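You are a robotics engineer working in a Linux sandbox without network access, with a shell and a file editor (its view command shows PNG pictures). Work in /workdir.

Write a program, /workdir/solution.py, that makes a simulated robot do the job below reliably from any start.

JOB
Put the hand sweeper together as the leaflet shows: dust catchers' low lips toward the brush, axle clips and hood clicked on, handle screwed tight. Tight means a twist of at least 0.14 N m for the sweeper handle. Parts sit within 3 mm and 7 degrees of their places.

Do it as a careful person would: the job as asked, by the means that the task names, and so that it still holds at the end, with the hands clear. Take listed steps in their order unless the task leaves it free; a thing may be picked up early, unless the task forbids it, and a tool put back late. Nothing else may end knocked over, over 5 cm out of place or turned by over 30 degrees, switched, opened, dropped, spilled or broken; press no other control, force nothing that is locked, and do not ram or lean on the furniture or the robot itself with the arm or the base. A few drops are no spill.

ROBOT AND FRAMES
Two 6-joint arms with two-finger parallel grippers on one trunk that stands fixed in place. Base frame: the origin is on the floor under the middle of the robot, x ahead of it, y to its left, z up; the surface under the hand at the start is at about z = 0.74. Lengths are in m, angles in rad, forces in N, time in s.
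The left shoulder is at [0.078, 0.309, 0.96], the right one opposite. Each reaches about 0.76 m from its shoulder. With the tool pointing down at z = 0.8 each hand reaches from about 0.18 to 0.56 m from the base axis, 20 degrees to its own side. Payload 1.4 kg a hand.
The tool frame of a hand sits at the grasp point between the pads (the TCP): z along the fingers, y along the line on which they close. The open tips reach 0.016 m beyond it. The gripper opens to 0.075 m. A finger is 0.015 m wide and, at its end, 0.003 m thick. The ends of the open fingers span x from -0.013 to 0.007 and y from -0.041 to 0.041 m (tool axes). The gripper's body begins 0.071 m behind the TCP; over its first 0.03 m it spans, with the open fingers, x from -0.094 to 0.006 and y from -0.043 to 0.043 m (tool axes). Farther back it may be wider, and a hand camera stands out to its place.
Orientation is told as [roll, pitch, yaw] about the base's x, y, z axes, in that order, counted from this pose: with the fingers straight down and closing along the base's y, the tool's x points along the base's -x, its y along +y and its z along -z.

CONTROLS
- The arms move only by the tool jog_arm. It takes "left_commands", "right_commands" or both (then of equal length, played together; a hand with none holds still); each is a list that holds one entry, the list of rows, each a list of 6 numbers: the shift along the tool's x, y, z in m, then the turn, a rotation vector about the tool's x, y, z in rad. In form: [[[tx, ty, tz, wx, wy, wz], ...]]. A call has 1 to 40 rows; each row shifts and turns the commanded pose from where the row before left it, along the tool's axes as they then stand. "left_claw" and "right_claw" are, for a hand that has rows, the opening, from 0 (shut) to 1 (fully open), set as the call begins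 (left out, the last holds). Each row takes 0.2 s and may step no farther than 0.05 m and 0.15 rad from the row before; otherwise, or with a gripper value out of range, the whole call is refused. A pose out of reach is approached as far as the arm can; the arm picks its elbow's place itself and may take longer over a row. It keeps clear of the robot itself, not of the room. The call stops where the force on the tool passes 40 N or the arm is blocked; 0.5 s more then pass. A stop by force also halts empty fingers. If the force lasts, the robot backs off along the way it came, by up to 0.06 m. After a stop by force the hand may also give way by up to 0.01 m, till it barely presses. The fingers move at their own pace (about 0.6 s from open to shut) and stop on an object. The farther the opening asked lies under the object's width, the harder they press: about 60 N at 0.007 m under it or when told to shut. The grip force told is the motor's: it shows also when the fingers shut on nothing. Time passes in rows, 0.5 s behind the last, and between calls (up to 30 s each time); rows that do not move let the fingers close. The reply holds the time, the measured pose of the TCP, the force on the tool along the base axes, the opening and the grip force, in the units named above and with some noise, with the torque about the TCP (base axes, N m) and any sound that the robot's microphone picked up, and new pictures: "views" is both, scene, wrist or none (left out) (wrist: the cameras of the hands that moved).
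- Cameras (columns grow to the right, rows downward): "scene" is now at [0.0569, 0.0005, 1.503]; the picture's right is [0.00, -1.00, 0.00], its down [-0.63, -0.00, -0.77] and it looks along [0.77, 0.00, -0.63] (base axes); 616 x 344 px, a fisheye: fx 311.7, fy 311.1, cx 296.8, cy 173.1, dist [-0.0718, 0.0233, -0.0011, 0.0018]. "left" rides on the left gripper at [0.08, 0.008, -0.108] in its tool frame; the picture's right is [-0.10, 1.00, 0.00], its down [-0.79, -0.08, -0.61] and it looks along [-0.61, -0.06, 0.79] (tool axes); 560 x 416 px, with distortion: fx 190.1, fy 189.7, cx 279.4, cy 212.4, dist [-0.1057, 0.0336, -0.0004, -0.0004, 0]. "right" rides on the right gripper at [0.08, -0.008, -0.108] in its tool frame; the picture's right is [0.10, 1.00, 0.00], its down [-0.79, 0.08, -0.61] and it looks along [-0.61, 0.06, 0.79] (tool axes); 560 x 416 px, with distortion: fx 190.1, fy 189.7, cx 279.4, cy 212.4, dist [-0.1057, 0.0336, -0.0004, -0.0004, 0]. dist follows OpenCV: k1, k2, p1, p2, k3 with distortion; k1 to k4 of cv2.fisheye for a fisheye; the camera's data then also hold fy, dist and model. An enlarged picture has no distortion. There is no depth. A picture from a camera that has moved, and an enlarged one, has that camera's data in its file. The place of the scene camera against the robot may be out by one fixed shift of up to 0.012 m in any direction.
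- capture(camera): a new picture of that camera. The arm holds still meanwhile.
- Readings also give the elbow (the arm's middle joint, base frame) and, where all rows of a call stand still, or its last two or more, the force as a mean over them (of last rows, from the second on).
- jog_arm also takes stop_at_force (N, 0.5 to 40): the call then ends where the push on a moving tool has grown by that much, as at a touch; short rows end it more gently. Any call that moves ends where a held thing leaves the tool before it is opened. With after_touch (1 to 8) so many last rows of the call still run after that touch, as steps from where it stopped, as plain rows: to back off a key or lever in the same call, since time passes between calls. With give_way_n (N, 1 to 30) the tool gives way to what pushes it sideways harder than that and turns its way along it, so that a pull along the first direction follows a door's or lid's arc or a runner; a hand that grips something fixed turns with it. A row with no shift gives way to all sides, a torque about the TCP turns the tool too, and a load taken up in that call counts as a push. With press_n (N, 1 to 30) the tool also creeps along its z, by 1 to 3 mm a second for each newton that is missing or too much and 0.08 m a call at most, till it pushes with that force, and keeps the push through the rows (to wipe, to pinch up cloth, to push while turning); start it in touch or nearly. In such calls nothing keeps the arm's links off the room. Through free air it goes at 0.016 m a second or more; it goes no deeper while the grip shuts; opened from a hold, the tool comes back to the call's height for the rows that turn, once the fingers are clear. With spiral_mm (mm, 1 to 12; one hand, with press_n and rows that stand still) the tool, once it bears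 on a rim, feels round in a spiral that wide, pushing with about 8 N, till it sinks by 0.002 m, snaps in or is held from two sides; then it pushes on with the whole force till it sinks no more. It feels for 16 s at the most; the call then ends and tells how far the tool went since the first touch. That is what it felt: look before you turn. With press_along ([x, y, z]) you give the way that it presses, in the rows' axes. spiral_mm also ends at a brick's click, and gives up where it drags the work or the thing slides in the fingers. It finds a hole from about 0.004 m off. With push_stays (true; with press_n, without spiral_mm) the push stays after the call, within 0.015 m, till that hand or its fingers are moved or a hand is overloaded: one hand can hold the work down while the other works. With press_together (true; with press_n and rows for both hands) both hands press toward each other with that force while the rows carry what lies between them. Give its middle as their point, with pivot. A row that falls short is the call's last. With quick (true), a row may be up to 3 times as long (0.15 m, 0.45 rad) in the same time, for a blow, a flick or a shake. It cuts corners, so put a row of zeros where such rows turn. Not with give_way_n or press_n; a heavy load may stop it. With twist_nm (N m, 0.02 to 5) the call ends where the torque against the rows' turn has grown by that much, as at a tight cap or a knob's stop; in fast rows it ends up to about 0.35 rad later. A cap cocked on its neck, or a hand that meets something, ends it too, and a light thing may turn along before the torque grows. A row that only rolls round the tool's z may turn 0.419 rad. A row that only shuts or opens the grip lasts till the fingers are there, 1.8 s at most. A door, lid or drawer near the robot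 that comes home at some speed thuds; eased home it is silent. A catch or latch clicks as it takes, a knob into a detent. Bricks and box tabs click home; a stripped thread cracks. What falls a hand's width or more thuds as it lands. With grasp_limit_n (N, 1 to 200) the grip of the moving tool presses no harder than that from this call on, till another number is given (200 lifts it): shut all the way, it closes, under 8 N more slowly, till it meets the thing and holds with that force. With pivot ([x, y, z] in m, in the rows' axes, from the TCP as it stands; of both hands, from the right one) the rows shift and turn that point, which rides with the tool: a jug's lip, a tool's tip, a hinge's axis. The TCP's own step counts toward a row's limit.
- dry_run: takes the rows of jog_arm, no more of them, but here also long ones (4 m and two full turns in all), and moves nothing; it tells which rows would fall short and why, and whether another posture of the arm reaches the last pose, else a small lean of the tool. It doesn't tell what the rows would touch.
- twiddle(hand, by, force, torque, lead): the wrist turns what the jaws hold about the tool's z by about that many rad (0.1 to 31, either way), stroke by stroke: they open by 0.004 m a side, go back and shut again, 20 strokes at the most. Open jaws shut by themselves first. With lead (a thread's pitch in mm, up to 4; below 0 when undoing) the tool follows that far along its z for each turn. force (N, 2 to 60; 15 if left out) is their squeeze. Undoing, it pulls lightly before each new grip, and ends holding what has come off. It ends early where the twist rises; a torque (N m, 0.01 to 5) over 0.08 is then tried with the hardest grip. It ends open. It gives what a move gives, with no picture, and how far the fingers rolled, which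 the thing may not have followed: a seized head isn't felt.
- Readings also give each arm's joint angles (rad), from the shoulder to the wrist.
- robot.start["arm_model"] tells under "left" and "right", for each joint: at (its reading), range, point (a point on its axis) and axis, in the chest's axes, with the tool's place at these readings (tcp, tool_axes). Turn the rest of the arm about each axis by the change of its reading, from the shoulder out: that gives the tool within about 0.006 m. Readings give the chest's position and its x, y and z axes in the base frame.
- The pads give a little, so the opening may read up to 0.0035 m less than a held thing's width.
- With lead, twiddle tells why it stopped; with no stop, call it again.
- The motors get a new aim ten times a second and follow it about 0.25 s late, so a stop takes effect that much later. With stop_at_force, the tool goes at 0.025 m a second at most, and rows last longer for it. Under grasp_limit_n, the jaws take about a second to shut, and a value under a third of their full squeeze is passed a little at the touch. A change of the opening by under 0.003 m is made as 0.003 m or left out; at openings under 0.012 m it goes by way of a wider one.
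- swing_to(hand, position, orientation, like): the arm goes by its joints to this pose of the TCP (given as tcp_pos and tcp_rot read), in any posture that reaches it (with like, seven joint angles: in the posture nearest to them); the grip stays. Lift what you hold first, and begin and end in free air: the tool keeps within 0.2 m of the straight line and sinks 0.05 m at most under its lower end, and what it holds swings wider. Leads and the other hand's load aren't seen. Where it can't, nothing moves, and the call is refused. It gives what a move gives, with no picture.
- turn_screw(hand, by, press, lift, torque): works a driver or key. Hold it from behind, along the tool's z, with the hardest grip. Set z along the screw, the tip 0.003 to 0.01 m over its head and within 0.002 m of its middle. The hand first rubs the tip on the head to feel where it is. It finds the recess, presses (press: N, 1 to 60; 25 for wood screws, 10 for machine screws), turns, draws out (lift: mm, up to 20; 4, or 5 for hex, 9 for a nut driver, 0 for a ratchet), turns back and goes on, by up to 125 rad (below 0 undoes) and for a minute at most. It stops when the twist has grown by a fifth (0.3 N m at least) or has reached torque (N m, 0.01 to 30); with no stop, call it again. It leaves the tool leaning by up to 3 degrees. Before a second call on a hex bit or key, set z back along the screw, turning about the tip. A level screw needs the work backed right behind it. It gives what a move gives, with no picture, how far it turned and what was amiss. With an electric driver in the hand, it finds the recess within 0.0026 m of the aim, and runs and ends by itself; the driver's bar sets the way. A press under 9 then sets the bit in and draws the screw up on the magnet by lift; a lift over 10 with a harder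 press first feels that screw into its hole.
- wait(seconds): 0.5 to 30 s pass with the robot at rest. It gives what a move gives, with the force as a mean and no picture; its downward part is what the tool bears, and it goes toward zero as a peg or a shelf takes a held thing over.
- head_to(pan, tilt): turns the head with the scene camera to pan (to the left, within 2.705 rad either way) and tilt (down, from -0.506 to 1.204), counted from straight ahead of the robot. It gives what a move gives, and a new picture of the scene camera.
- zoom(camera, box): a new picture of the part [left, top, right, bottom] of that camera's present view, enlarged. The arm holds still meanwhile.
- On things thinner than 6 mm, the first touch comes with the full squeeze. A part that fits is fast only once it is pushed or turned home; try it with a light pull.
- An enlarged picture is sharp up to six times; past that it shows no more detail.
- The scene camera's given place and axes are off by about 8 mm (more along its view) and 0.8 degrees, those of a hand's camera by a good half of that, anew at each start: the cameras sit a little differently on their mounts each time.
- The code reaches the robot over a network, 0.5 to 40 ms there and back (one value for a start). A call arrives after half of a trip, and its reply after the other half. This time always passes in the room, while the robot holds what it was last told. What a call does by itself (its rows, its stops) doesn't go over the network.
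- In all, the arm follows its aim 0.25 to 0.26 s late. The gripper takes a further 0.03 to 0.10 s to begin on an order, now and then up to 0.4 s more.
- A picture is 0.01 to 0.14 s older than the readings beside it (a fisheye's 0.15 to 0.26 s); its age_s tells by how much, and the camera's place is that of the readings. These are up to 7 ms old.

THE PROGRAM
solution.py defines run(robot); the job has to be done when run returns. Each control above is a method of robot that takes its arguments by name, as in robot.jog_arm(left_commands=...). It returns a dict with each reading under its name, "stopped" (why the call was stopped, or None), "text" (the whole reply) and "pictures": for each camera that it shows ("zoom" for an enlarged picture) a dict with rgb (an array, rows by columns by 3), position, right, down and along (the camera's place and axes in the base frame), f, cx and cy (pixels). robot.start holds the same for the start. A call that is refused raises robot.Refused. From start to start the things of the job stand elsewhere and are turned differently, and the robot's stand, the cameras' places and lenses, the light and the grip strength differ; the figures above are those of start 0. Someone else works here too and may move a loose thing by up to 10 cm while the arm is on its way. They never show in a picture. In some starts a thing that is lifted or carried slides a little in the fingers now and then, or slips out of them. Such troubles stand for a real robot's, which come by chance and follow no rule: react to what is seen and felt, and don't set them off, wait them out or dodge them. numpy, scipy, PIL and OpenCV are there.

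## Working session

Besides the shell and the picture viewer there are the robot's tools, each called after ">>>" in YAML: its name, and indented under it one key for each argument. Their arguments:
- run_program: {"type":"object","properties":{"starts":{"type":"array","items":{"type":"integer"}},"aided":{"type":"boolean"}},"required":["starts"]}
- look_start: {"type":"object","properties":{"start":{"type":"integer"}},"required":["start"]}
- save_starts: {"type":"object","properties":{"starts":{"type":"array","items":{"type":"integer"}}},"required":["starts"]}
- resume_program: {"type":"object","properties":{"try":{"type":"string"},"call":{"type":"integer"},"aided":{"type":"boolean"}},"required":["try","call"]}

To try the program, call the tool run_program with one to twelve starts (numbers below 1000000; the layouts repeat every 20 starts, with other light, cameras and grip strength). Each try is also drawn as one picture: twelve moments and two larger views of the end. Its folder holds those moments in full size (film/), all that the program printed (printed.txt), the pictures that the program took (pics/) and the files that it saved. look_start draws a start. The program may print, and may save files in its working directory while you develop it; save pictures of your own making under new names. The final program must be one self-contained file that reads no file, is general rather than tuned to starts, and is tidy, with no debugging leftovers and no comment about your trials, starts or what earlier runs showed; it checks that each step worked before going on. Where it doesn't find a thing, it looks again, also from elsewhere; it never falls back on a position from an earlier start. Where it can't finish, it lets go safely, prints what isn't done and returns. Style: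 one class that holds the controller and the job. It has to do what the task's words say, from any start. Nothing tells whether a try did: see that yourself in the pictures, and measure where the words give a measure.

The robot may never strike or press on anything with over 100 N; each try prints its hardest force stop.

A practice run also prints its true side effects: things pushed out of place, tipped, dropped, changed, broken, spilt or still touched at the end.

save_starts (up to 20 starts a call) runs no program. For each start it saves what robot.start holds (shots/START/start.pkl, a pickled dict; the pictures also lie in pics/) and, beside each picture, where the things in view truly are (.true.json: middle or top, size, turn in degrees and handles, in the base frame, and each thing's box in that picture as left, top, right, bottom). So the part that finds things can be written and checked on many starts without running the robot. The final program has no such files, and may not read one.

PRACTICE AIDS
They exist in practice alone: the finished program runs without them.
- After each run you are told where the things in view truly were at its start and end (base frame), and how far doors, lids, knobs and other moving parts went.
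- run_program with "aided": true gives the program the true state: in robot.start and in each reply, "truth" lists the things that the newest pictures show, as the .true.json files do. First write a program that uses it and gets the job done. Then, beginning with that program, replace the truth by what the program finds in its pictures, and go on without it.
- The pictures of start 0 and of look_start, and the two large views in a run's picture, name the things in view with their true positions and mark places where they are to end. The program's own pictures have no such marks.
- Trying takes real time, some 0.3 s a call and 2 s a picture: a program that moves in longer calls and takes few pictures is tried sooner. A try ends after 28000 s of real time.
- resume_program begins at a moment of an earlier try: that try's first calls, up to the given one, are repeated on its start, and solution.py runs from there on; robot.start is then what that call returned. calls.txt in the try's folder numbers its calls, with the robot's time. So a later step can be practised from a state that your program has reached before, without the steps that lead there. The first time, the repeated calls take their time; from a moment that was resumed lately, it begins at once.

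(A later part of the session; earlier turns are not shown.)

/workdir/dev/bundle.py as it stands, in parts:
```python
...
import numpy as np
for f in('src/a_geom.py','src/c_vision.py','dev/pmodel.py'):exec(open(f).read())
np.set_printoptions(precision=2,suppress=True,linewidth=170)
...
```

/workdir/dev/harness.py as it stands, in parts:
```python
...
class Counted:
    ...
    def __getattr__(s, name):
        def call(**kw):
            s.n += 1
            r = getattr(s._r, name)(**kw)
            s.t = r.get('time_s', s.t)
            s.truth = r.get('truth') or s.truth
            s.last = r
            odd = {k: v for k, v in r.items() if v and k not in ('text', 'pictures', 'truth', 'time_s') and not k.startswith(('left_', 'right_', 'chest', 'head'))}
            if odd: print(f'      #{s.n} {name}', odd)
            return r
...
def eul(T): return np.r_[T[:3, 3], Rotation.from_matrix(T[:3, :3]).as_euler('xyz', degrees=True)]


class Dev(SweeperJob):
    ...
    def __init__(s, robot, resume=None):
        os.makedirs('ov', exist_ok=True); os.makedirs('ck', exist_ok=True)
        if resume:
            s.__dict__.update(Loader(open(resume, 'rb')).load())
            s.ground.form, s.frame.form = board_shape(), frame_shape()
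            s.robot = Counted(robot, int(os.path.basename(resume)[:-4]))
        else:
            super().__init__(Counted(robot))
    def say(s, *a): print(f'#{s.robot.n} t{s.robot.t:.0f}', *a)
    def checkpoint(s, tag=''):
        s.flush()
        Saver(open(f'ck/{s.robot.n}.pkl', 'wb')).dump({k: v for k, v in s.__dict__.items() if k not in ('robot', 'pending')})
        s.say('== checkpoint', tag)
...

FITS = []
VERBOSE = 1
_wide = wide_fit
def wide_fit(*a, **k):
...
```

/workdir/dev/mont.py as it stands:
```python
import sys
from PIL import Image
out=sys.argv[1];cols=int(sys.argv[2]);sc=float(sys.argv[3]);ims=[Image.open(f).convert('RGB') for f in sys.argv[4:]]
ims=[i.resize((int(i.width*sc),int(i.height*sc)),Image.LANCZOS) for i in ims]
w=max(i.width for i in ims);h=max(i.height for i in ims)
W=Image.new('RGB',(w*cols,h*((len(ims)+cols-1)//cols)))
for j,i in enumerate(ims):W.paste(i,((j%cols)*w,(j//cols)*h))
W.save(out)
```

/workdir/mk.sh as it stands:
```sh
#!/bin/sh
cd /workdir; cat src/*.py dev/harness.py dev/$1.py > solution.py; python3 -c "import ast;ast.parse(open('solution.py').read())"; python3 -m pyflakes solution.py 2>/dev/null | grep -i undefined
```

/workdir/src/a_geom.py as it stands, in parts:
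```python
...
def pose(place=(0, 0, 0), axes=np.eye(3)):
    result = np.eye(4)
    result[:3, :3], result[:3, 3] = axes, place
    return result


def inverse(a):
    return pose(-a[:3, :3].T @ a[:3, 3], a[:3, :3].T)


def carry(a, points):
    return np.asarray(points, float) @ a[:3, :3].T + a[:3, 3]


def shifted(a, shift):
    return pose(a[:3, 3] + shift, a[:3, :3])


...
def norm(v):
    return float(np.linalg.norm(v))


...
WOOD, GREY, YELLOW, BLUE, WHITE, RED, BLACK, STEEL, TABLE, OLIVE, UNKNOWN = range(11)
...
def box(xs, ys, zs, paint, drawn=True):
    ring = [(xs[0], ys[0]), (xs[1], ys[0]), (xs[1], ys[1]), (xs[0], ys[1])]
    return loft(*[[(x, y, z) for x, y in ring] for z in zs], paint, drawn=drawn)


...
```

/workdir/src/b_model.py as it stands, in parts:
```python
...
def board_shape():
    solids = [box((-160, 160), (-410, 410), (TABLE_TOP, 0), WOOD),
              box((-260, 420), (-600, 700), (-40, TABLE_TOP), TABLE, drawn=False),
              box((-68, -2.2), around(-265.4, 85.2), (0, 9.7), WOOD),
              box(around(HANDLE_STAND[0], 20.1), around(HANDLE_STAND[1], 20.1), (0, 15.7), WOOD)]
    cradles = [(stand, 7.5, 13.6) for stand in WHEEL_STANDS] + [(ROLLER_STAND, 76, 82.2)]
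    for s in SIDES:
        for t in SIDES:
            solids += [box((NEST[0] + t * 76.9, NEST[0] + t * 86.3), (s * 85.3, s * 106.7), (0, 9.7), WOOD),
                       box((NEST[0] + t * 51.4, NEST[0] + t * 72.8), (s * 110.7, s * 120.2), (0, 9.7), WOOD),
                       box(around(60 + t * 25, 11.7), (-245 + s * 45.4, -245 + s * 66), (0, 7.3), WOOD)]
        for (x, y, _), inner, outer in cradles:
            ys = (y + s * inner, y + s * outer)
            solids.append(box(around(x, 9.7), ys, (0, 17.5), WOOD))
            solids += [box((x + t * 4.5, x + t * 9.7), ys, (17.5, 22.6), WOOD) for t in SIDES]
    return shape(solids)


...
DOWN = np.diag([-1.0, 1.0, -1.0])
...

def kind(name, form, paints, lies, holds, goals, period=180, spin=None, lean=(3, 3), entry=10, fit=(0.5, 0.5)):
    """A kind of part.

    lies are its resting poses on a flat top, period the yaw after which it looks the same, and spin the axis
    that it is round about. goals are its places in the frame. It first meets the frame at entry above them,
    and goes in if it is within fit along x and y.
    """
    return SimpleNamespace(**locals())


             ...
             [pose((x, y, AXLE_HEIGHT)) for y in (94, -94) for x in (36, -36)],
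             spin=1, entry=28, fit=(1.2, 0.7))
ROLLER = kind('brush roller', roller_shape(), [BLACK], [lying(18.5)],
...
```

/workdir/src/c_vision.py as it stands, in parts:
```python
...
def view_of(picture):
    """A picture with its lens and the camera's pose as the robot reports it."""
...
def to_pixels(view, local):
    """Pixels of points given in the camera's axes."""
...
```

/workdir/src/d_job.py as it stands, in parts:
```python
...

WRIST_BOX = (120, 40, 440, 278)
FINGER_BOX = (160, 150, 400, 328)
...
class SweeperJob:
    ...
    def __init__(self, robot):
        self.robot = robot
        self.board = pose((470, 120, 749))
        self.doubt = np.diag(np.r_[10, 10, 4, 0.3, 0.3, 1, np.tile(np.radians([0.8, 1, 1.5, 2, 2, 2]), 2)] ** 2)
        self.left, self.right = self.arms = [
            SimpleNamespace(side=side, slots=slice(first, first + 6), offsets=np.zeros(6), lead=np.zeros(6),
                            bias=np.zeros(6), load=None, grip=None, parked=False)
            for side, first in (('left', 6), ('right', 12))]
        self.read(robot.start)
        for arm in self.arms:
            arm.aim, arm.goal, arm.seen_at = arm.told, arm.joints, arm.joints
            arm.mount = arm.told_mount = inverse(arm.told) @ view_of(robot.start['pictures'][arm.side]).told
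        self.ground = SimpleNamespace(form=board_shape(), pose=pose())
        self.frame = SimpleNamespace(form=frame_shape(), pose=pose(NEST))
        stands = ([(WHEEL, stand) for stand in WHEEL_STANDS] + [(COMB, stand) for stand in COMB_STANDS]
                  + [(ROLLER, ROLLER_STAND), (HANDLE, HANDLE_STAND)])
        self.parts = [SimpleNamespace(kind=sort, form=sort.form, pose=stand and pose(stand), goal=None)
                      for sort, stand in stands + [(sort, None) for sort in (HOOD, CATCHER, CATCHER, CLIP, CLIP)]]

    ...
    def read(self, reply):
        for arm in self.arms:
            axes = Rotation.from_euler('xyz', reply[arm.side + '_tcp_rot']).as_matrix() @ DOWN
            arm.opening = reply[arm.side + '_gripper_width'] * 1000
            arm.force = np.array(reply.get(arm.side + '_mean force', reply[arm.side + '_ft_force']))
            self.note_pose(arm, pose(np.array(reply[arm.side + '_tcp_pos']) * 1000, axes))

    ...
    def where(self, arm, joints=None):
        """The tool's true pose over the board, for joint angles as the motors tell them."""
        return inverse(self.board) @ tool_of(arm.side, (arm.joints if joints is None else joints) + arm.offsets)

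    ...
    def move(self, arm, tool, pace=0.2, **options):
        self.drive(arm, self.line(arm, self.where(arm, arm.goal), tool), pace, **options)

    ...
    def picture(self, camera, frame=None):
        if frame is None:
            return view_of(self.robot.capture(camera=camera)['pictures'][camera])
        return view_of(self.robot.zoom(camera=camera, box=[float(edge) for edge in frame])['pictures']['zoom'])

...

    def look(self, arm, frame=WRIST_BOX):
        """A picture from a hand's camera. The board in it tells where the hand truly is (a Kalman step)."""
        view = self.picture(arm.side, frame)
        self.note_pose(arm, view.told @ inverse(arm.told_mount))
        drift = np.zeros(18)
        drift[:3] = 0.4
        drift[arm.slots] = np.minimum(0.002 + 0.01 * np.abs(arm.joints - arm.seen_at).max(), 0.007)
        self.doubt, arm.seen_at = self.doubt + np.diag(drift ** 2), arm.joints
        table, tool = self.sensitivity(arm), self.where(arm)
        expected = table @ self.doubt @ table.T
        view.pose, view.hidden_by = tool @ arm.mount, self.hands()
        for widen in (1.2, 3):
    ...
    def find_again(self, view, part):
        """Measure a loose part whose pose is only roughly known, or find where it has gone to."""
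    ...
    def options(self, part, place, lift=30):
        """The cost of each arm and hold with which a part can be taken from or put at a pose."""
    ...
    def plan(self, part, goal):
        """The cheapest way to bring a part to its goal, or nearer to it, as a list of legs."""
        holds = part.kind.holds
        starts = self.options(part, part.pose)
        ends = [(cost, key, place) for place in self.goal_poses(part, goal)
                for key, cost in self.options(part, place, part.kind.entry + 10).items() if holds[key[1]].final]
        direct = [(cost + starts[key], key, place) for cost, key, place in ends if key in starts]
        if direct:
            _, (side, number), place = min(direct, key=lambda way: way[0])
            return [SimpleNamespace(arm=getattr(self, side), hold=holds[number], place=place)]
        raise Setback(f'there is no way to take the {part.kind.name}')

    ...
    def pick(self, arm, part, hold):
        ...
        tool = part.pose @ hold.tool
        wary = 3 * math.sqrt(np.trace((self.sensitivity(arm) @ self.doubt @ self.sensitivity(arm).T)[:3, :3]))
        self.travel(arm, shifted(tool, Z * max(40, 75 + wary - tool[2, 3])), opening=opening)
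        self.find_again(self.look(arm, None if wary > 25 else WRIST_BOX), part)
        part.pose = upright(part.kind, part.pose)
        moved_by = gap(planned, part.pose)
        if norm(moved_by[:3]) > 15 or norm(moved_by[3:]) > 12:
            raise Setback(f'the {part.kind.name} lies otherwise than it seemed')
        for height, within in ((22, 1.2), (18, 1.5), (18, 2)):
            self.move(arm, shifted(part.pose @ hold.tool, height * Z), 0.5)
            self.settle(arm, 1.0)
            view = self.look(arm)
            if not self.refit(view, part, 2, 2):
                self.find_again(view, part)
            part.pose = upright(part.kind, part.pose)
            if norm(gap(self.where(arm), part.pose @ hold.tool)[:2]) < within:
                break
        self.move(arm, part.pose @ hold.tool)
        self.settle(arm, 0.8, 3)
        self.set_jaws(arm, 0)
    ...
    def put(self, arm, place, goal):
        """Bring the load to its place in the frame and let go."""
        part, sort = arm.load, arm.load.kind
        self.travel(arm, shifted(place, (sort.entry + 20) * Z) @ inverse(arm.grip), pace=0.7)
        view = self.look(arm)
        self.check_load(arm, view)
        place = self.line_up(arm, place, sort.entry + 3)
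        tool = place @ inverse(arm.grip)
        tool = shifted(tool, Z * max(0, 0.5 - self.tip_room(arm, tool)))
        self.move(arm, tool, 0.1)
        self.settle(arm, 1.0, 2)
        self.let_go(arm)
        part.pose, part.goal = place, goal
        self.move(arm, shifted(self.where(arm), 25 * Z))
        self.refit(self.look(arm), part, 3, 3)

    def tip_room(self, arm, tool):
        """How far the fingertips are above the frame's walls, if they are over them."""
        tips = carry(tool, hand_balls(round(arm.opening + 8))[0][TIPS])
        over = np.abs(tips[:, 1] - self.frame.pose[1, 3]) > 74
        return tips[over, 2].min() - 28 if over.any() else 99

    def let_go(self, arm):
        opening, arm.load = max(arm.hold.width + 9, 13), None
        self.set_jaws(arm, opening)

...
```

View /workdir/pics/a.png

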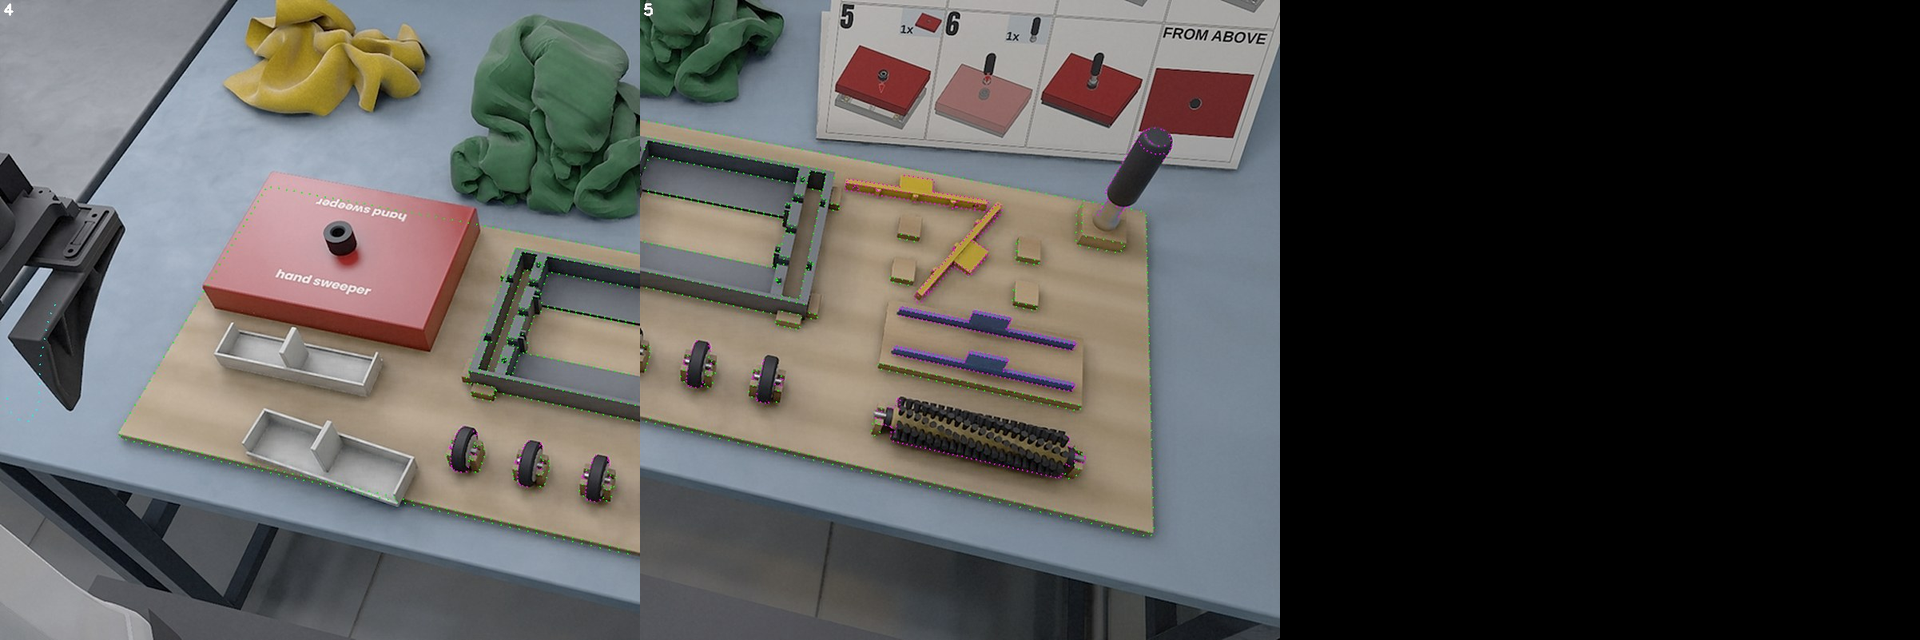

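```bash
cd /workdir; python3 - <<'E'
def sub(f,a,b,n=1):
    s=open(f).read();assert a in s,(f,a);open(f,'w').write(s.replace(a,b) if n==0 else s.replace(a,b,n))
sub('src/b_model.py',"""              box((-260, 420),""","""              box((-159, 159), (-409, 409), (-40, -0.5), WOOD, drawn=False),
              box((-260, 420),""")
sub('src/b_model.py',"entry=10, fit=(0.5, 0.5)):","entry=10, fit=(0.5, 0.5),\n         drop=0):")
sub('src/b_model.py',"spin=1, entry=28, fit=(1.2, 0.7))","spin=1, entry=28, fit=(1.2, 0.7), drop=3.5)")
sub('src/d_job.py',"self.options(part, place, part.kind.entry + 10).items() if holds[key[1]].final]","self.options(part, shifted(place, part.kind.drop * Z)).items() if holds[key[1]].final]")
sub('src/d_job.py',"""        tool = place @ inverse(arm.grip)
        tool = shifted(tool, Z * max(0, 0.5 - self.tip_room(arm, tool)))
        self.move(arm, tool, 0.1)
""","""        self.move(arm, shifted(place, sort.drop * Z) @ inverse(arm.grip), 0.1)
""")
s=open('src/d_job.py').read();a=s.index('    def tip_room');b=s.index('    def let_go');open('src/d_job.py','w').write(s[:a]+s[b:])
sub('dev/harness.py',"def say(s, *a): print(f'#{s.robot.n} t{s.robot.t:.0f}', *a)","def say(s, *a): print(f'#{s.robot.n} t{s.robot.t:.0f}', *a, file=LOG, flush=True)")
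sub('dev/harness.py',"if odd: print(f'      #{s.n} {name}', odd)","if odd: print(f'      #{s.n} {name}', odd, file=LOG)")
sub('dev/harness.py',"('left_', 'right_', 'chest', 'head')","('left', 'right', 'chest', 'head')")
sub('dev/harness.py',"FITS = []\n","FITS = []\nLOG = open('log.txt', 'a')\n")
E
cat > dev/sub.py <<'E'
def sub(f,a,b,n=1):
    f={'a':'src/a_geom.py','b':'src/b_model.py','c':'src/c_vision.py','d':'src/d_job.py','h':'dev/harness.py'}.get(f,f)
    f='/workdir/'+f;s=open(f).read();assert a in s,(f,a);assert n==0 or s.count(a)==1,('many',f,a);open(f,'w').write(s.replace(a,b))
def cut(f,a,b,new=''):
    f='/workdir/'+{'a':'src/a_geom.py','b':'src/b_model.py','c':'src/c_vision.py','d':'src/d_job.py','h':'dev/harness.py'}.get(f,f)
    s=open(f).read();i=s.index(a);j=s.index(b,i) if b else len(s);open(f,'w').write(s[:i]+new+s[j:])
E
./mk.sh t1; cat > dev/off.py <<'E'
# offline access to the job: exec this, then j=job('runs/..../ck/N.pkl')
import glob,os,sys,json
os.chdir('/tmp')
for f in sorted(glob.glob('/workdir/src/*.py'))+['/workdir/dev/harness.py']:exec(open(f).read())
os.chdir('/workdir');LOG=sys.stdout
def job(ck):
    os.chdir('/tmp');j=Dev(SimpleNamespace(start={},Refused=Exception),'/workdir/'+ck);os.chdir('/workdir');return j
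def load_pic(f):
    from PIL import Image
    p=json.load(open(f[:-4]+'.json'));p['rgb']=np.array(Image.open(f).convert('RGB'));return p
def true_board(s):
    s%=20
    return np.array([422 if s in(3,10,12,13,15,17,19) else 522 if s in(2,18) else 472,98 if s in(7,10,11,13,15,16,19) else 148,749.])
E
python3 - <<'E'
exec(open('/workdir/dev/off.py').read())
j=job('runs/009_start0/ck/9.pkl')
for p in j.parts:
    for g in p.kind.goals[:2]:
        t=time.time()
        try:
            l=j.plan(p,g)[0];print(p.kind.name,l.arm.side,eul(p.pose@l.hold.tool@pose(axes=DOWN)),eul(l.place@l.hold.tool@pose(axes=DOWN)),round(time.time()-t,2))
        except Setback as e:print(e)
E
```

```text
wheel left [-115.8    90.     42.76    0.    -20.      0.  ] [ 70.7   94.    42.76   0.   -20.     0.  ] 0.02
wheel left [-114.21   90.     42.39    0.    -10.      0.  ] [  0.29  94.    42.39   0.   -10.     0.  ] 0.02
wheel left [-115.8    30.     42.76    0.    -20.      0.  ] [ 70.7   94.    42.76   0.   -20.     0.  ] 0.02
wheel left [-114.21   30.     42.39    0.    -10.      0.  ] [  0.29  94.    42.39   0.   -10.     0.  ] 0.02
wheel left [-115.8   -30.     42.76    0.    -20.      0.  ] [ 70.7   94.    42.76   0.   -20.     0.  ] 0.02
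wheel left [-114.21  -30.     42.39    0.    -10.      0.  ] [  0.29  94.    42.39   0.   -10.     0.  ] 0.02
wheel left [-115.8   -90.     42.76    0.    -20.      0.  ] [ 70.7   94.    42.76   0.   -20.     0.  ] 0.02
wheel left [-114.21  -90.     42.39    0.    -10.      0.  ] [  0.29  94.    42.39   0.   -10.     0.  ] 0.02
brush comb left [ -63.06 -265.4    39.43    0.    -40.      0.  ] [ 57.04   0.    45.43   0.   -40.     0.  ] 0.08
brush comb left [ -63.06 -265.4    39.43    0.    -40.      0.  ] [  7.04   0.    45.43   0.   -40.     0.  ] 0.1
brush comb left [ -23.06 -265.4    39.43    0.    -40.      0.  ] [ 57.04   0.    45.43   0.   -40.     0.  ] 0.08
brush comb left [ -23.87 -265.4    38.54    0.    -48.      0.  ] [  6.23   0.    44.54   0.   -48.     0.  ] 0.1
brush roller left [-120.5  -258.57   29.31    0.    -30.    -90.  ] [ 40.     6.73  29.61   0.   -30.   -90.  ] 0.07
there is no way to take the handle
hood left [ 70.47 278.21  51.56   0.32 -20.02  -0.01] [ 34.7    0.    76.26   0.   -20.     0.  ] 0.19
dust catcher left [-141.28  208.54   41.07    0.89  -19.55   -5.82] [ 88.4    0.    50.26  -0.   -20.    -0.  ] 0.04
dust catcher left [-136.36  204.34   40.61    0.46  -10.84   84.4 ] [-13.7    3.71  49.89   0.   -10.   -90.  ] 0.06
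there is no way to take the dust catcher
dust catcher left [-52.54 279.    38.5    1.05 -10.73   0.43] [-17.41   0.    49.89   0.   -10.     0.  ] 0.07
there is no way to take the axle clip
there is no way to take the axle clip
there is no way to take the axle clip
there is no way to take the axle clip
```

>>> run_program:
  starts: [0]

```text
start 0: the program crashed; ended at 20 s after 11 calls; force stops 0; side effects: none; picture: runs/010_start0/film.png
truly, at the start (base frame, m): brush roller middle [0.352, -0.117, 0.769], turned 0.0 degrees; sweeper wheel middle [0.362, 0.238, 0.769], turned 0.0 degrees; sweeper wheel middle [0.362, 0.178, 0.769], turned 0.0 degrees; sweeper wheel middle [0.362, 0.118, 0.769], turned 0.0 degrees; sweeper wheel middle [0.362, 0.058, 0.769], turned 0.0 degrees; brush comb middle [0.417, -0.117, 0.769], turned -90.0 degrees; brush comb middle [0.457, -0.117, 0.769], turned -90.0 degrees; dust catcher middle [0.331, 0.354, 0.772], turned 84.0 degrees; dust catcher middle [0.422, 0.423, 0.772], turned -90.0 degrees; axle clip middle [0.538, -0.096, 0.753], turned -118.0 degrees; axle clip middle [0.604, -0.042, 0.753], turned 2.0 degrees; sweeper hood middle [0.544, 0.423, 0.777], turned -90.0 degrees; sweeper handle middle [0.597, -0.217, 0.82], turned -90.0 degrees; sweeper work board middle [0.472, 0.148, 0.756], turned -90.0 degrees; sweeper frame middle [0.512, 0.148, 0.766], turned -90.0 degrees
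truly, at the end (base frame, m): brush roller middle [0.352, -0.117, 0.769], turned 0.0 degrees; sweeper wheel middle [0.362, 0.238, 0.769], turned 0.0 degrees; sweeper wheel middle [0.362, 0.178, 0.769], turned 0.0 degrees; sweeper wheel middle [0.362, 0.118, 0.769], turned 0.0 degrees; sweeper wheel middle [0.362, 0.058, 0.769], turned 0.0 degrees; brush comb middle [0.417, -0.117, 0.769], turned -90.0 degrees; brush comb middle [0.457, -0.117, 0.769], turned -90.0 degrees; dust catcher middle [0.331, 0.354, 0.772], turned 84.0 degrees; dust catcher middle [0.422, 0.423, 0.772], turned -90.0 degrees; axle clip middle [0.538, -0.096, 0.753], turned -118.0 degrees; axle clip middle [0.604, -0.042, 0.753], turned 2.0 degrees; sweeper hood middle [0.544, 0.423, 0.777], turned -90.0 degrees; sweeper handle middle [0.597, -0.217, 0.82], turned -90.0 degrees; sweeper work board middle [0.472, 0.148, 0.756], turned -90.0 degrees; sweeper frame middle [0.512, 0.148, 0.766], turned -90.0 degrees; staff t-shirt middle [0.769, 0.254, 0.786], its own corners (two of the hem, then the upper outer ends) [[0.671, 0.296, 0.742], [0.702, 0.278, 0.741], [0.671, 0.215, 0.771], [0.673, 0.228, 0.744]], the middle of its top edge [0.827, 0.233, 0.819], 12% lying open
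Traceback (most recent call last):
  File "solution.py", line 1293, in run
    j.fit_in(WHEEL,g);j.checkpoint('wheel')
    ~~~~~~~~^^^^^^^^^
  File "solution.py", line 1153, in fit_in
    self.pick(leg.arm, part, leg.hold)
    ~~~~~~~~~^^^^^^^^^^^^^^^^^^^^^^^^^
  File "solution.py", line 1271, in pick
    return super().pick(arm, part, hold)
           ~~~~~~~~~~~~^^^^^^^^^^^^^^^^^
  File "solution.py", line 1077, in pick
    self.find_again(self.look(arm, None if wary > 25 else WRIST_BOX), part)
    ~~~~~~~~~~~~~~~^^^^^^^^^^^^^^^^^^^^^^^^^^^^^^^^^^^^^^^^^^^^^^^^^^^^^^^^
  File "solution.py", line 1260, in find_again
    try: super().find_again(view, part)
         ~~~~~~~~~~~~~~~~~~^^^^^^^^^^^^
  File "solution.py", line 1004, in find_again
    raise Setback(f'the {sort.name} is not where it was')
<run_path>.Setback: the wheel is not where it was
```

```bash
cd /workdir; cat runs/010_start0/log.txt | cut -c1-250; ls runs/010_start0/ov
```

```text
#1 t1    send left 3 op 74.9 miss [ 1.   -0.1   0.9   0.29  0.    0.11] F [-0.6 -2.1 -2. ]
#2 t3    send right 5 op 74.9 miss [-0.9   0.    0.3  -0.   -0.4  -0.11] F [1.8 0.8 1.2]
#5 t4 board [484.69 137.92 749.     0.     0.     0.56] [('hood', array([ 70.16, 274.11,   2.07,  -0.29,   0.66,  -0.19])), ('dust catcher', array([-141.86,  205.84,    0.99,   -0.11,   -0.83,  174.28])), ('dust catcher', array([-48.46, 277.06,  -2.5
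#6 t15    send left 3 op 69.8 miss [ 0.3   0.3   2.2   0.34 -0.4  -0.11] F [ 0.63  0.37 -0.24]
#7 t15 mount left 0.93 188 [-2.32 -0.95  1.15 -0.05 -0.04  0.24]
#8 t16    send right 3 op 69.8 miss [-1.6  -0.9  -0.1  -0.17 -0.29 -0.17] F [ 0.09  0.33 -0.09]
#9 t16 mount right 0.99 181 [ 1.36  0.03 -2.37  0.04 -0.04 -0.26]
#9 t16 == checkpoint survey
#9 t16 PICK left wheel [-110.5   90.    20.5    0.     0.     0. ] tool [  0. -20.   0.]
#10 t20    send left 12 op 29.3 miss [-0.72 -0.29 -2.75  0.1   0.52 -0.12] F [0.9 0.8 1.1]
#11 t20  look left [(0.88, 557)] at [-105.98   83.94  136.16] surprise [10.54 -5.78 -2.24 -0.17  2.49  4.99]
#11 t20   find wheel [(0.97, 19), (0.94, 24), (0.58, 14), (0.88, 13), (0.4, 34), (0.54, 34), (0.3, 38), (0.06, 17), (0.29, 13), (0.93, 23)] None
#11 t20 cpu 12 offsets [array([ 0.63,  0.82, -0.33,  2.02,  0.45,  3.65]), array([0., 0., 0., 0., 0., 0.])] board [466.87 145.42 747.72  -0.04  -0.17  -0.26]
0004.jpg
0004.pkl
0005.jpg
0005.pkl
0011.jpg
0011.pkl
```

View /workdir/runs/010_start0/ov/0011.jpg

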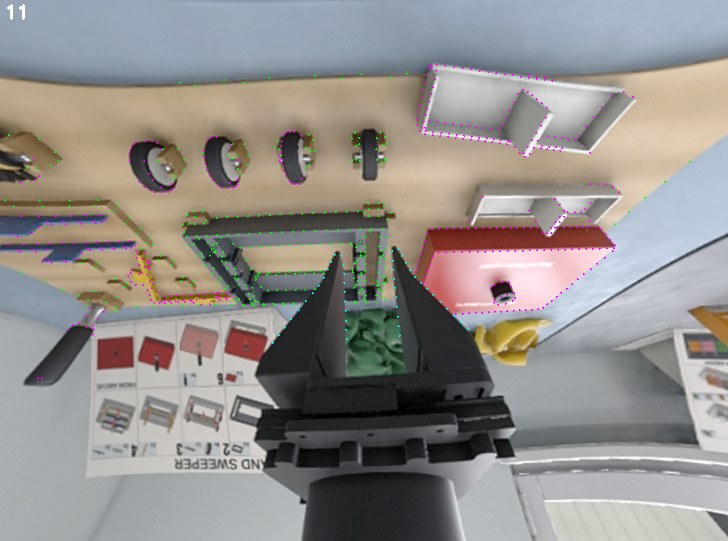

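```bash
cd /workdir; python3 - <<'E'
exec(open('dev/sub.py').read())
sub('d','''    def look(self, arm, frame=WRIST_BOX):
        """A picture from a hand's camera. The board in it tells where the hand truly is (a Kalman step)."""
        view = self.picture(arm.side, frame)
''','''    def framing(self, arm, part):
        """The part of a hand camera's picture that holds the fingertips, their surroundings and a part."""
        local = carry(inverse(self.where(arm) @ arm.mount) @ part.pose, part.form.dots)
        pixels = to_pixels(arm.lens, local[local[:, 2] > 0.4 * np.linalg.norm(local, axis=1)])
        pixels = np.r_[pixels - 25, pixels + 25, np.reshape(WRIST_BOX, (2, 2))].clip(0, arm.lens.size)
        return np.r_[pixels.min(0), pixels.max(0)]

    def look(self, arm, part=None):
        """A picture from a hand's camera. The board in it tells where the hand truly is (a Kalman step)."""
        view = self.picture(arm.side, part and self.framing(arm, part))
''')
sub('d',"WRIST_BOX = (120, 40, 440, 278)","WRIST_BOX = (160, 80, 400, 260)")
sub('d',"""            arm.mount = arm.told_mount = inverse(arm.told) @ view_of(robot.start['pictures'][arm.side]).told
""","""            arm.lens = view_of(robot.start['pictures'][arm.side])
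            arm.mount = arm.told_mount = inverse(arm.told) @ arm.lens.told
""")
sub('d',"""        self.find_again(self.look(arm, None if wary > 25 else WRIST_BOX), part)
""","""        if wary > 25:
            self.look(arm)
        self.find_again(self.look(arm, part), part)
""")
s=open('src/d_job.py').read();i=s.index("for height, within in ((22")
s=s[:i]+s[i:].replace('self.look(arm)','self.look(arm, PART)')
s=s.replace("""            view = self.look(arm, PART)
            self.refit_frame""","""            view = self.look(arm, arm.load)
            self.refit_frame""").replace('PART','part')
open('src/d_job.py','w').write(s)
sub('h',"{k: v for k, v in s.__dict__.items() if k not in ('robot', 'pending')})","{k: v for k, v in s.__dict__.items() if k not in ('robot', 'pending')})")
sub('h',"            super().__init__(Counted(robot))\n","            super().__init__(Counted(robot))\n            for a in s.arms: a.lens.rgb = None\n")
E
./mk.sh t1
```

```text
(no output)
```

>>> run_program:
  starts: [0]

```text
start 0: the program crashed; ended at 50 s after 37 calls; force stops 0; side effects: none; picture: runs/011_start0/film.png
truly, at the start (base frame, m): brush roller middle [0.352, -0.117, 0.769], turned 0.0 degrees; sweeper wheel middle [0.362, 0.238, 0.769], turned 0.0 degrees; sweeper wheel middle [0.362, 0.178, 0.769], turned 0.0 degrees; sweeper wheel middle [0.362, 0.118, 0.769], turned 0.0 degrees; sweeper wheel middle [0.362, 0.058, 0.769], turned 0.0 degrees; brush comb middle [0.417, -0.117, 0.769], turned -90.0 degrees; brush comb middle [0.457, -0.117, 0.769], turned -90.0 degrees; dust catcher middle [0.331, 0.354, 0.772], turned 84.0 degrees; dust catcher middle [0.422, 0.423, 0.772], turned -90.0 degrees; axle clip middle [0.538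, -0.096, 0.753], turned -118.0 degrees; axle clip middle [0.604, -0.042, 0.753], turned 2.0 degrees; sweeper hood middle [0.544, 0.423, 0.777], turned -90.0 degrees; sweeper handle middle [0.597, -0.217, 0.82], turned -90.0 degrees; sweeper work board middle [0.472, 0.148, 0.756], turned -90.0 degrees; sweeper frame middle [0.512, 0.148, 0.766], turned -90.0 degrees
truly, at the end (base frame, m): brush roller middle [0.352, -0.117, 0.769], turned 0.0 degrees; sweeper wheel middle [0.548, 0.242, 0.77], turned -1.0 degrees; sweeper wheel middle [0.362, 0.178, 0.769], turned 0.0 degrees; sweeper wheel middle [0.362, 0.118, 0.769], turned 0.0 degrees; sweeper wheel middle [0.362, 0.058, 0.769], turned 0.0 degrees; brush comb middle [0.417, -0.117, 0.769], turned -90.0 degrees; brush comb middle [0.457, -0.117, 0.769], turned -90.0 degrees; dust catcher middle [0.331, 0.354, 0.772], turned 84.0 degrees; dust catcher middle [0.422, 0.423, 0.772], turned -90.0 degrees; axle clip middle [0.538, -0.096, 0.753], turned -118.0 degrees; axle clip middle [0.604, -0.042, 0.753], turned 2.0 degrees; sweeper hood middle [0.544, 0.423, 0.777], turned -90.0 degrees; sweeper handle middle [0.597, -0.217, 0.82], turned -90.0 degrees; sweeper work board middle [0.472, 0.148, 0.756], turned -90.0 degrees; sweeper frame middle [0.512, 0.149, 0.766], turned -90.0 degrees; staff t-shirt middle [0.769, 0.254, 0.786], its own corners (two of the hem, then the upper outer ends) [[0.671, 0.296, 0.742], [0.702, 0.278, 0.741], [0.671, 0.215, 0.771], [0.673, 0.228, 0.744]], the middle of its top edge [0.827, 0.233, 0.819], 12% lying open
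Traceback (most recent call last):
  File "solution.py", line 1304, in run
    j.fit_in(WHEEL,g);j.checkpoint('wheel')
    ~~~~~~~~^^^^^^^^^
  File "solution.py", line 1163, in fit_in
    self.pick(leg.arm, part, leg.hold)
    ~~~~~~~~~^^^^^^^^^^^^^^^^^^^^^^^^^
  File "solution.py", line 1282, in pick
    return super().pick(arm, part, hold)
           ~~~~~~~~~~~~^^^^^^^^^^^^^^^^^
  File "solution.py", line 1091, in pick
    raise Setback(f'the {part.kind.name} lies otherwise than it seemed')
<run_path>.Setback: the wheel lies otherwise than it seemed
```

```bash
cd /workdir; tail -n +10 runs/011_start0/log.txt | cut -c1-200; python3 dev/mont.py pics/a.png 3 0.85 $(ls runs/011_start0/ov/*.jpg | tail -n +4)
```

```text
#10 t20    send left 12 op 29.3 miss [-2.14  0.75 -2.55  0.21  0.69  0.14] F [-1.8  1.1  1. ]
#11 t20  look left [(0.9, 556)] at [-108.02   85.27  136.44] surprise [ 9.91 -5.5  -2.16 -0.09  2.42  4.99]
#12 t20  look left [(0.89, 883)] at [-107.22   84.56  135.44] surprise [ 0.8  -0.7  -1.   -0.02  0.18 -0.03]
#12 t20   find wheel [(0.87, 31), (0.88, 34), (0.87, 31), (0.91, 26), (0.28, 26), (0.34, 50), (0.35, 41), (0.31, 66), (0.87, 32)] [-110.33   90.07   19.93    0.24    0.     -0.07]
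#13 t24    send left 6 op 29.3 miss [-0.12  0.51 -0.4   0.13  0.29 -0.1 ] F [-0.3 -1.3  1.7]
#14 t24  look left [(0.89, 670)] at [-115.82   88.91   64.71] surprise [-0.04 -1.58  0.89  0.04  0.07 -0.16]
#14 t24   refit wheel [(0.78, 80)] [-110.41   90.03   20.25    0.02   -0.      0.11] by [-0.08 -0.04  0.33 -0.22 -0.    0.19]
#15 t26    send left 5 op 29.3 miss [-0.49  0.74 -1.24  0.12  0.36 -0.06] F [ 1.6 -1.4  1. ]
#16 t27    send left 1 op 29.3 miss [-1.59 -0.16 -1.94  0.06  0.19 -0.2 ] F [0.9 0.1 0.3]
#17 t28    send left 1 op 29.3 miss [-2.29  0.54 -1.64  0.12  0.36  0.05] F [-0.3  0.4 -1.2]
#18 t28    send left 1 op 29.3 miss [ 0.01 -0.16  0.16 -0.11  0.09  0.08] F [ 0.3 -1.  -1.1]
#19 t30    send left 3 op 12.1 miss [ 0.11  0.04  0.26 -0.    0.08  0.12] F [-0.68 -0.27 -0.42]
#20 t31    send left 6 op 12.1 miss [ 0.08  0.16  1.15 -0.12 -0.22  0.13] F [ 1.7 -0.3 -1.3]
#21 t31  look left [(0.87, 669)] at [-116.28   90.06   72.98] surprise [-0.79 -0.13 -0.93 -0.02  0.14 -0.1 ]
#21 t31   load [(0.83, 80)] in frame [-151.13   89.94   51.24    0.     -0.08    0.3 ] by [-0.06 -0.11  0.79  0.12  0.    0.03] op 12.1
#22 t35    send left 13 op 12.1 miss [-3.69  0.89 -5.5   0.2   0.8  -0.22] F [-5.7  0.5 -0.6]
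#23 t35  look left [(0.88, 618)] at [67.71 91.19 87.55] surprise [ 0.64 -3.81  2.63 -0.21 -0.07  0.03]
#23 t35   load [(0.81, 67)] in frame [32.72 90.96 65.55  0.    0.73 -0.03] by [ 0.17 -0.05 -0.18  0.04  0.    0.16] op 12.1
#24 t37    send left 3 op 12.1 miss [ 0.21  0.91 -0.02  0.    0.25  0.01] F [ 0.1 -0.4  0.9]
#25 t38    send left 1 op 12.1 miss [ 0.31 -0.79 -0.22 -0.02  0.02 -0.1 ] F [ 1.1 -0.8  1.1]
#26 t38    send left 1 op 12.1 miss [ 0.31 -0.49 -0.22 -0.02  0.02 -0.1 ] F [ 1.9 -1.4 -0.1]
#27 t39    send left 1 op 12.1 miss [-1.39 -0.49 -1.62  0.01  0.3  -0.1 ] F [ 2.6 -0.8  0. ]
#28 t40    send left 1 op 12.1 miss [-0.09 -0.59 -1.12 -0.03 -0.1  -0.1 ] F [ 1.3  0.7 -0.1]
#29 t40    send left 1 op 12.1 miss [-0.79 -1.19  0.08  0.    0.25 -0.1 ] F [-2.   0.4 -0.9]
#30 t41    send left 1 op 12.1 miss [ 0.91  0.31  0.28 -0.03 -0.15  0.13] F [0.5 0.4 0.5]
#31 t41  look left [(0.87, 597)] at [71.13 94.78 72.77] surprise [-0.49  0.25 -0.91 -0.03  0.14 -0.15]
#31 t41   frame [40.   -0.    0.03  0.   -0.01  0.01]
#31 t41   load [(0.68, 71)] in frame [36.48 94.5  50.79 -0.08 -0.    0.02] by [ 0.02 -0.01 -0.01 -0.01  0.    0.05] op 12.1
#32 t44    send left 10 op 12.1 miss [-0.2   0.16 -0.2  -0.11  0.15  0.13] F [1.3 0.3 0.5]
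#33 t46    send left 3 op 21.8 miss [ 0.4  -0.94 -0.7  -0.45 -0.05  0.05] F [ 1.39 -0.33  2.32]
#34 t47    send left 5 op 21.8 miss [-1.03  0.79 -2.45 -0.14  0.24  0.22] F [-0.9  0.6 -0.8]
#35 t47  look left [(0.88, 642)] at [69.53 93.19 67.4 ] surprise [-0.5  -0.86 -0.48 -0.04  0.1  -0.14]
#35 t47   refit wheel [(0.61, 56)] [72.75 93.33 18.7   0.3  -0.01 -0.58] by [-3.23 -0.67 -1.84  0.3  -0.   -0.58]
#35 t47 == checkpoint wheel
#35 t47 PICK left wheel [-110.5   30.    20.5    0.     0.     0. ] tool [  0. -10.   0.]
#36 t50    send left 9 op 28.9 miss [ 0.23 -0.31  0.68 -0.05 -0.03 -0.05] F [2.2 0.9 1.1]
#37 t50  look left [(0.91, 715)] at [-112.83   33.21   83.62] surprise [ 1.14  3.52  0.56 -0.05 -0.12  0.14]
#37 t50   find wheel [(0.82, 41), (0.8, 42), (0.82, 41), (0.89, 52), (0.88, 51), (0.23, 44), (0.42, 75), (0.35, 79), (0.27, 61), (0.24, 105), (0.88, 51)] [-110.27   29.93   19.94    0.1    -0.02  179.
#37 t50 cpu 19 offsets [array([ 0.36, -0.13,  0.48,  2.57,  0.77,  4.39]), array([0., 0., 0., 0., 0., 0.])] board [460.97 146.59 748.45   0.08  -0.13   0.36]
```

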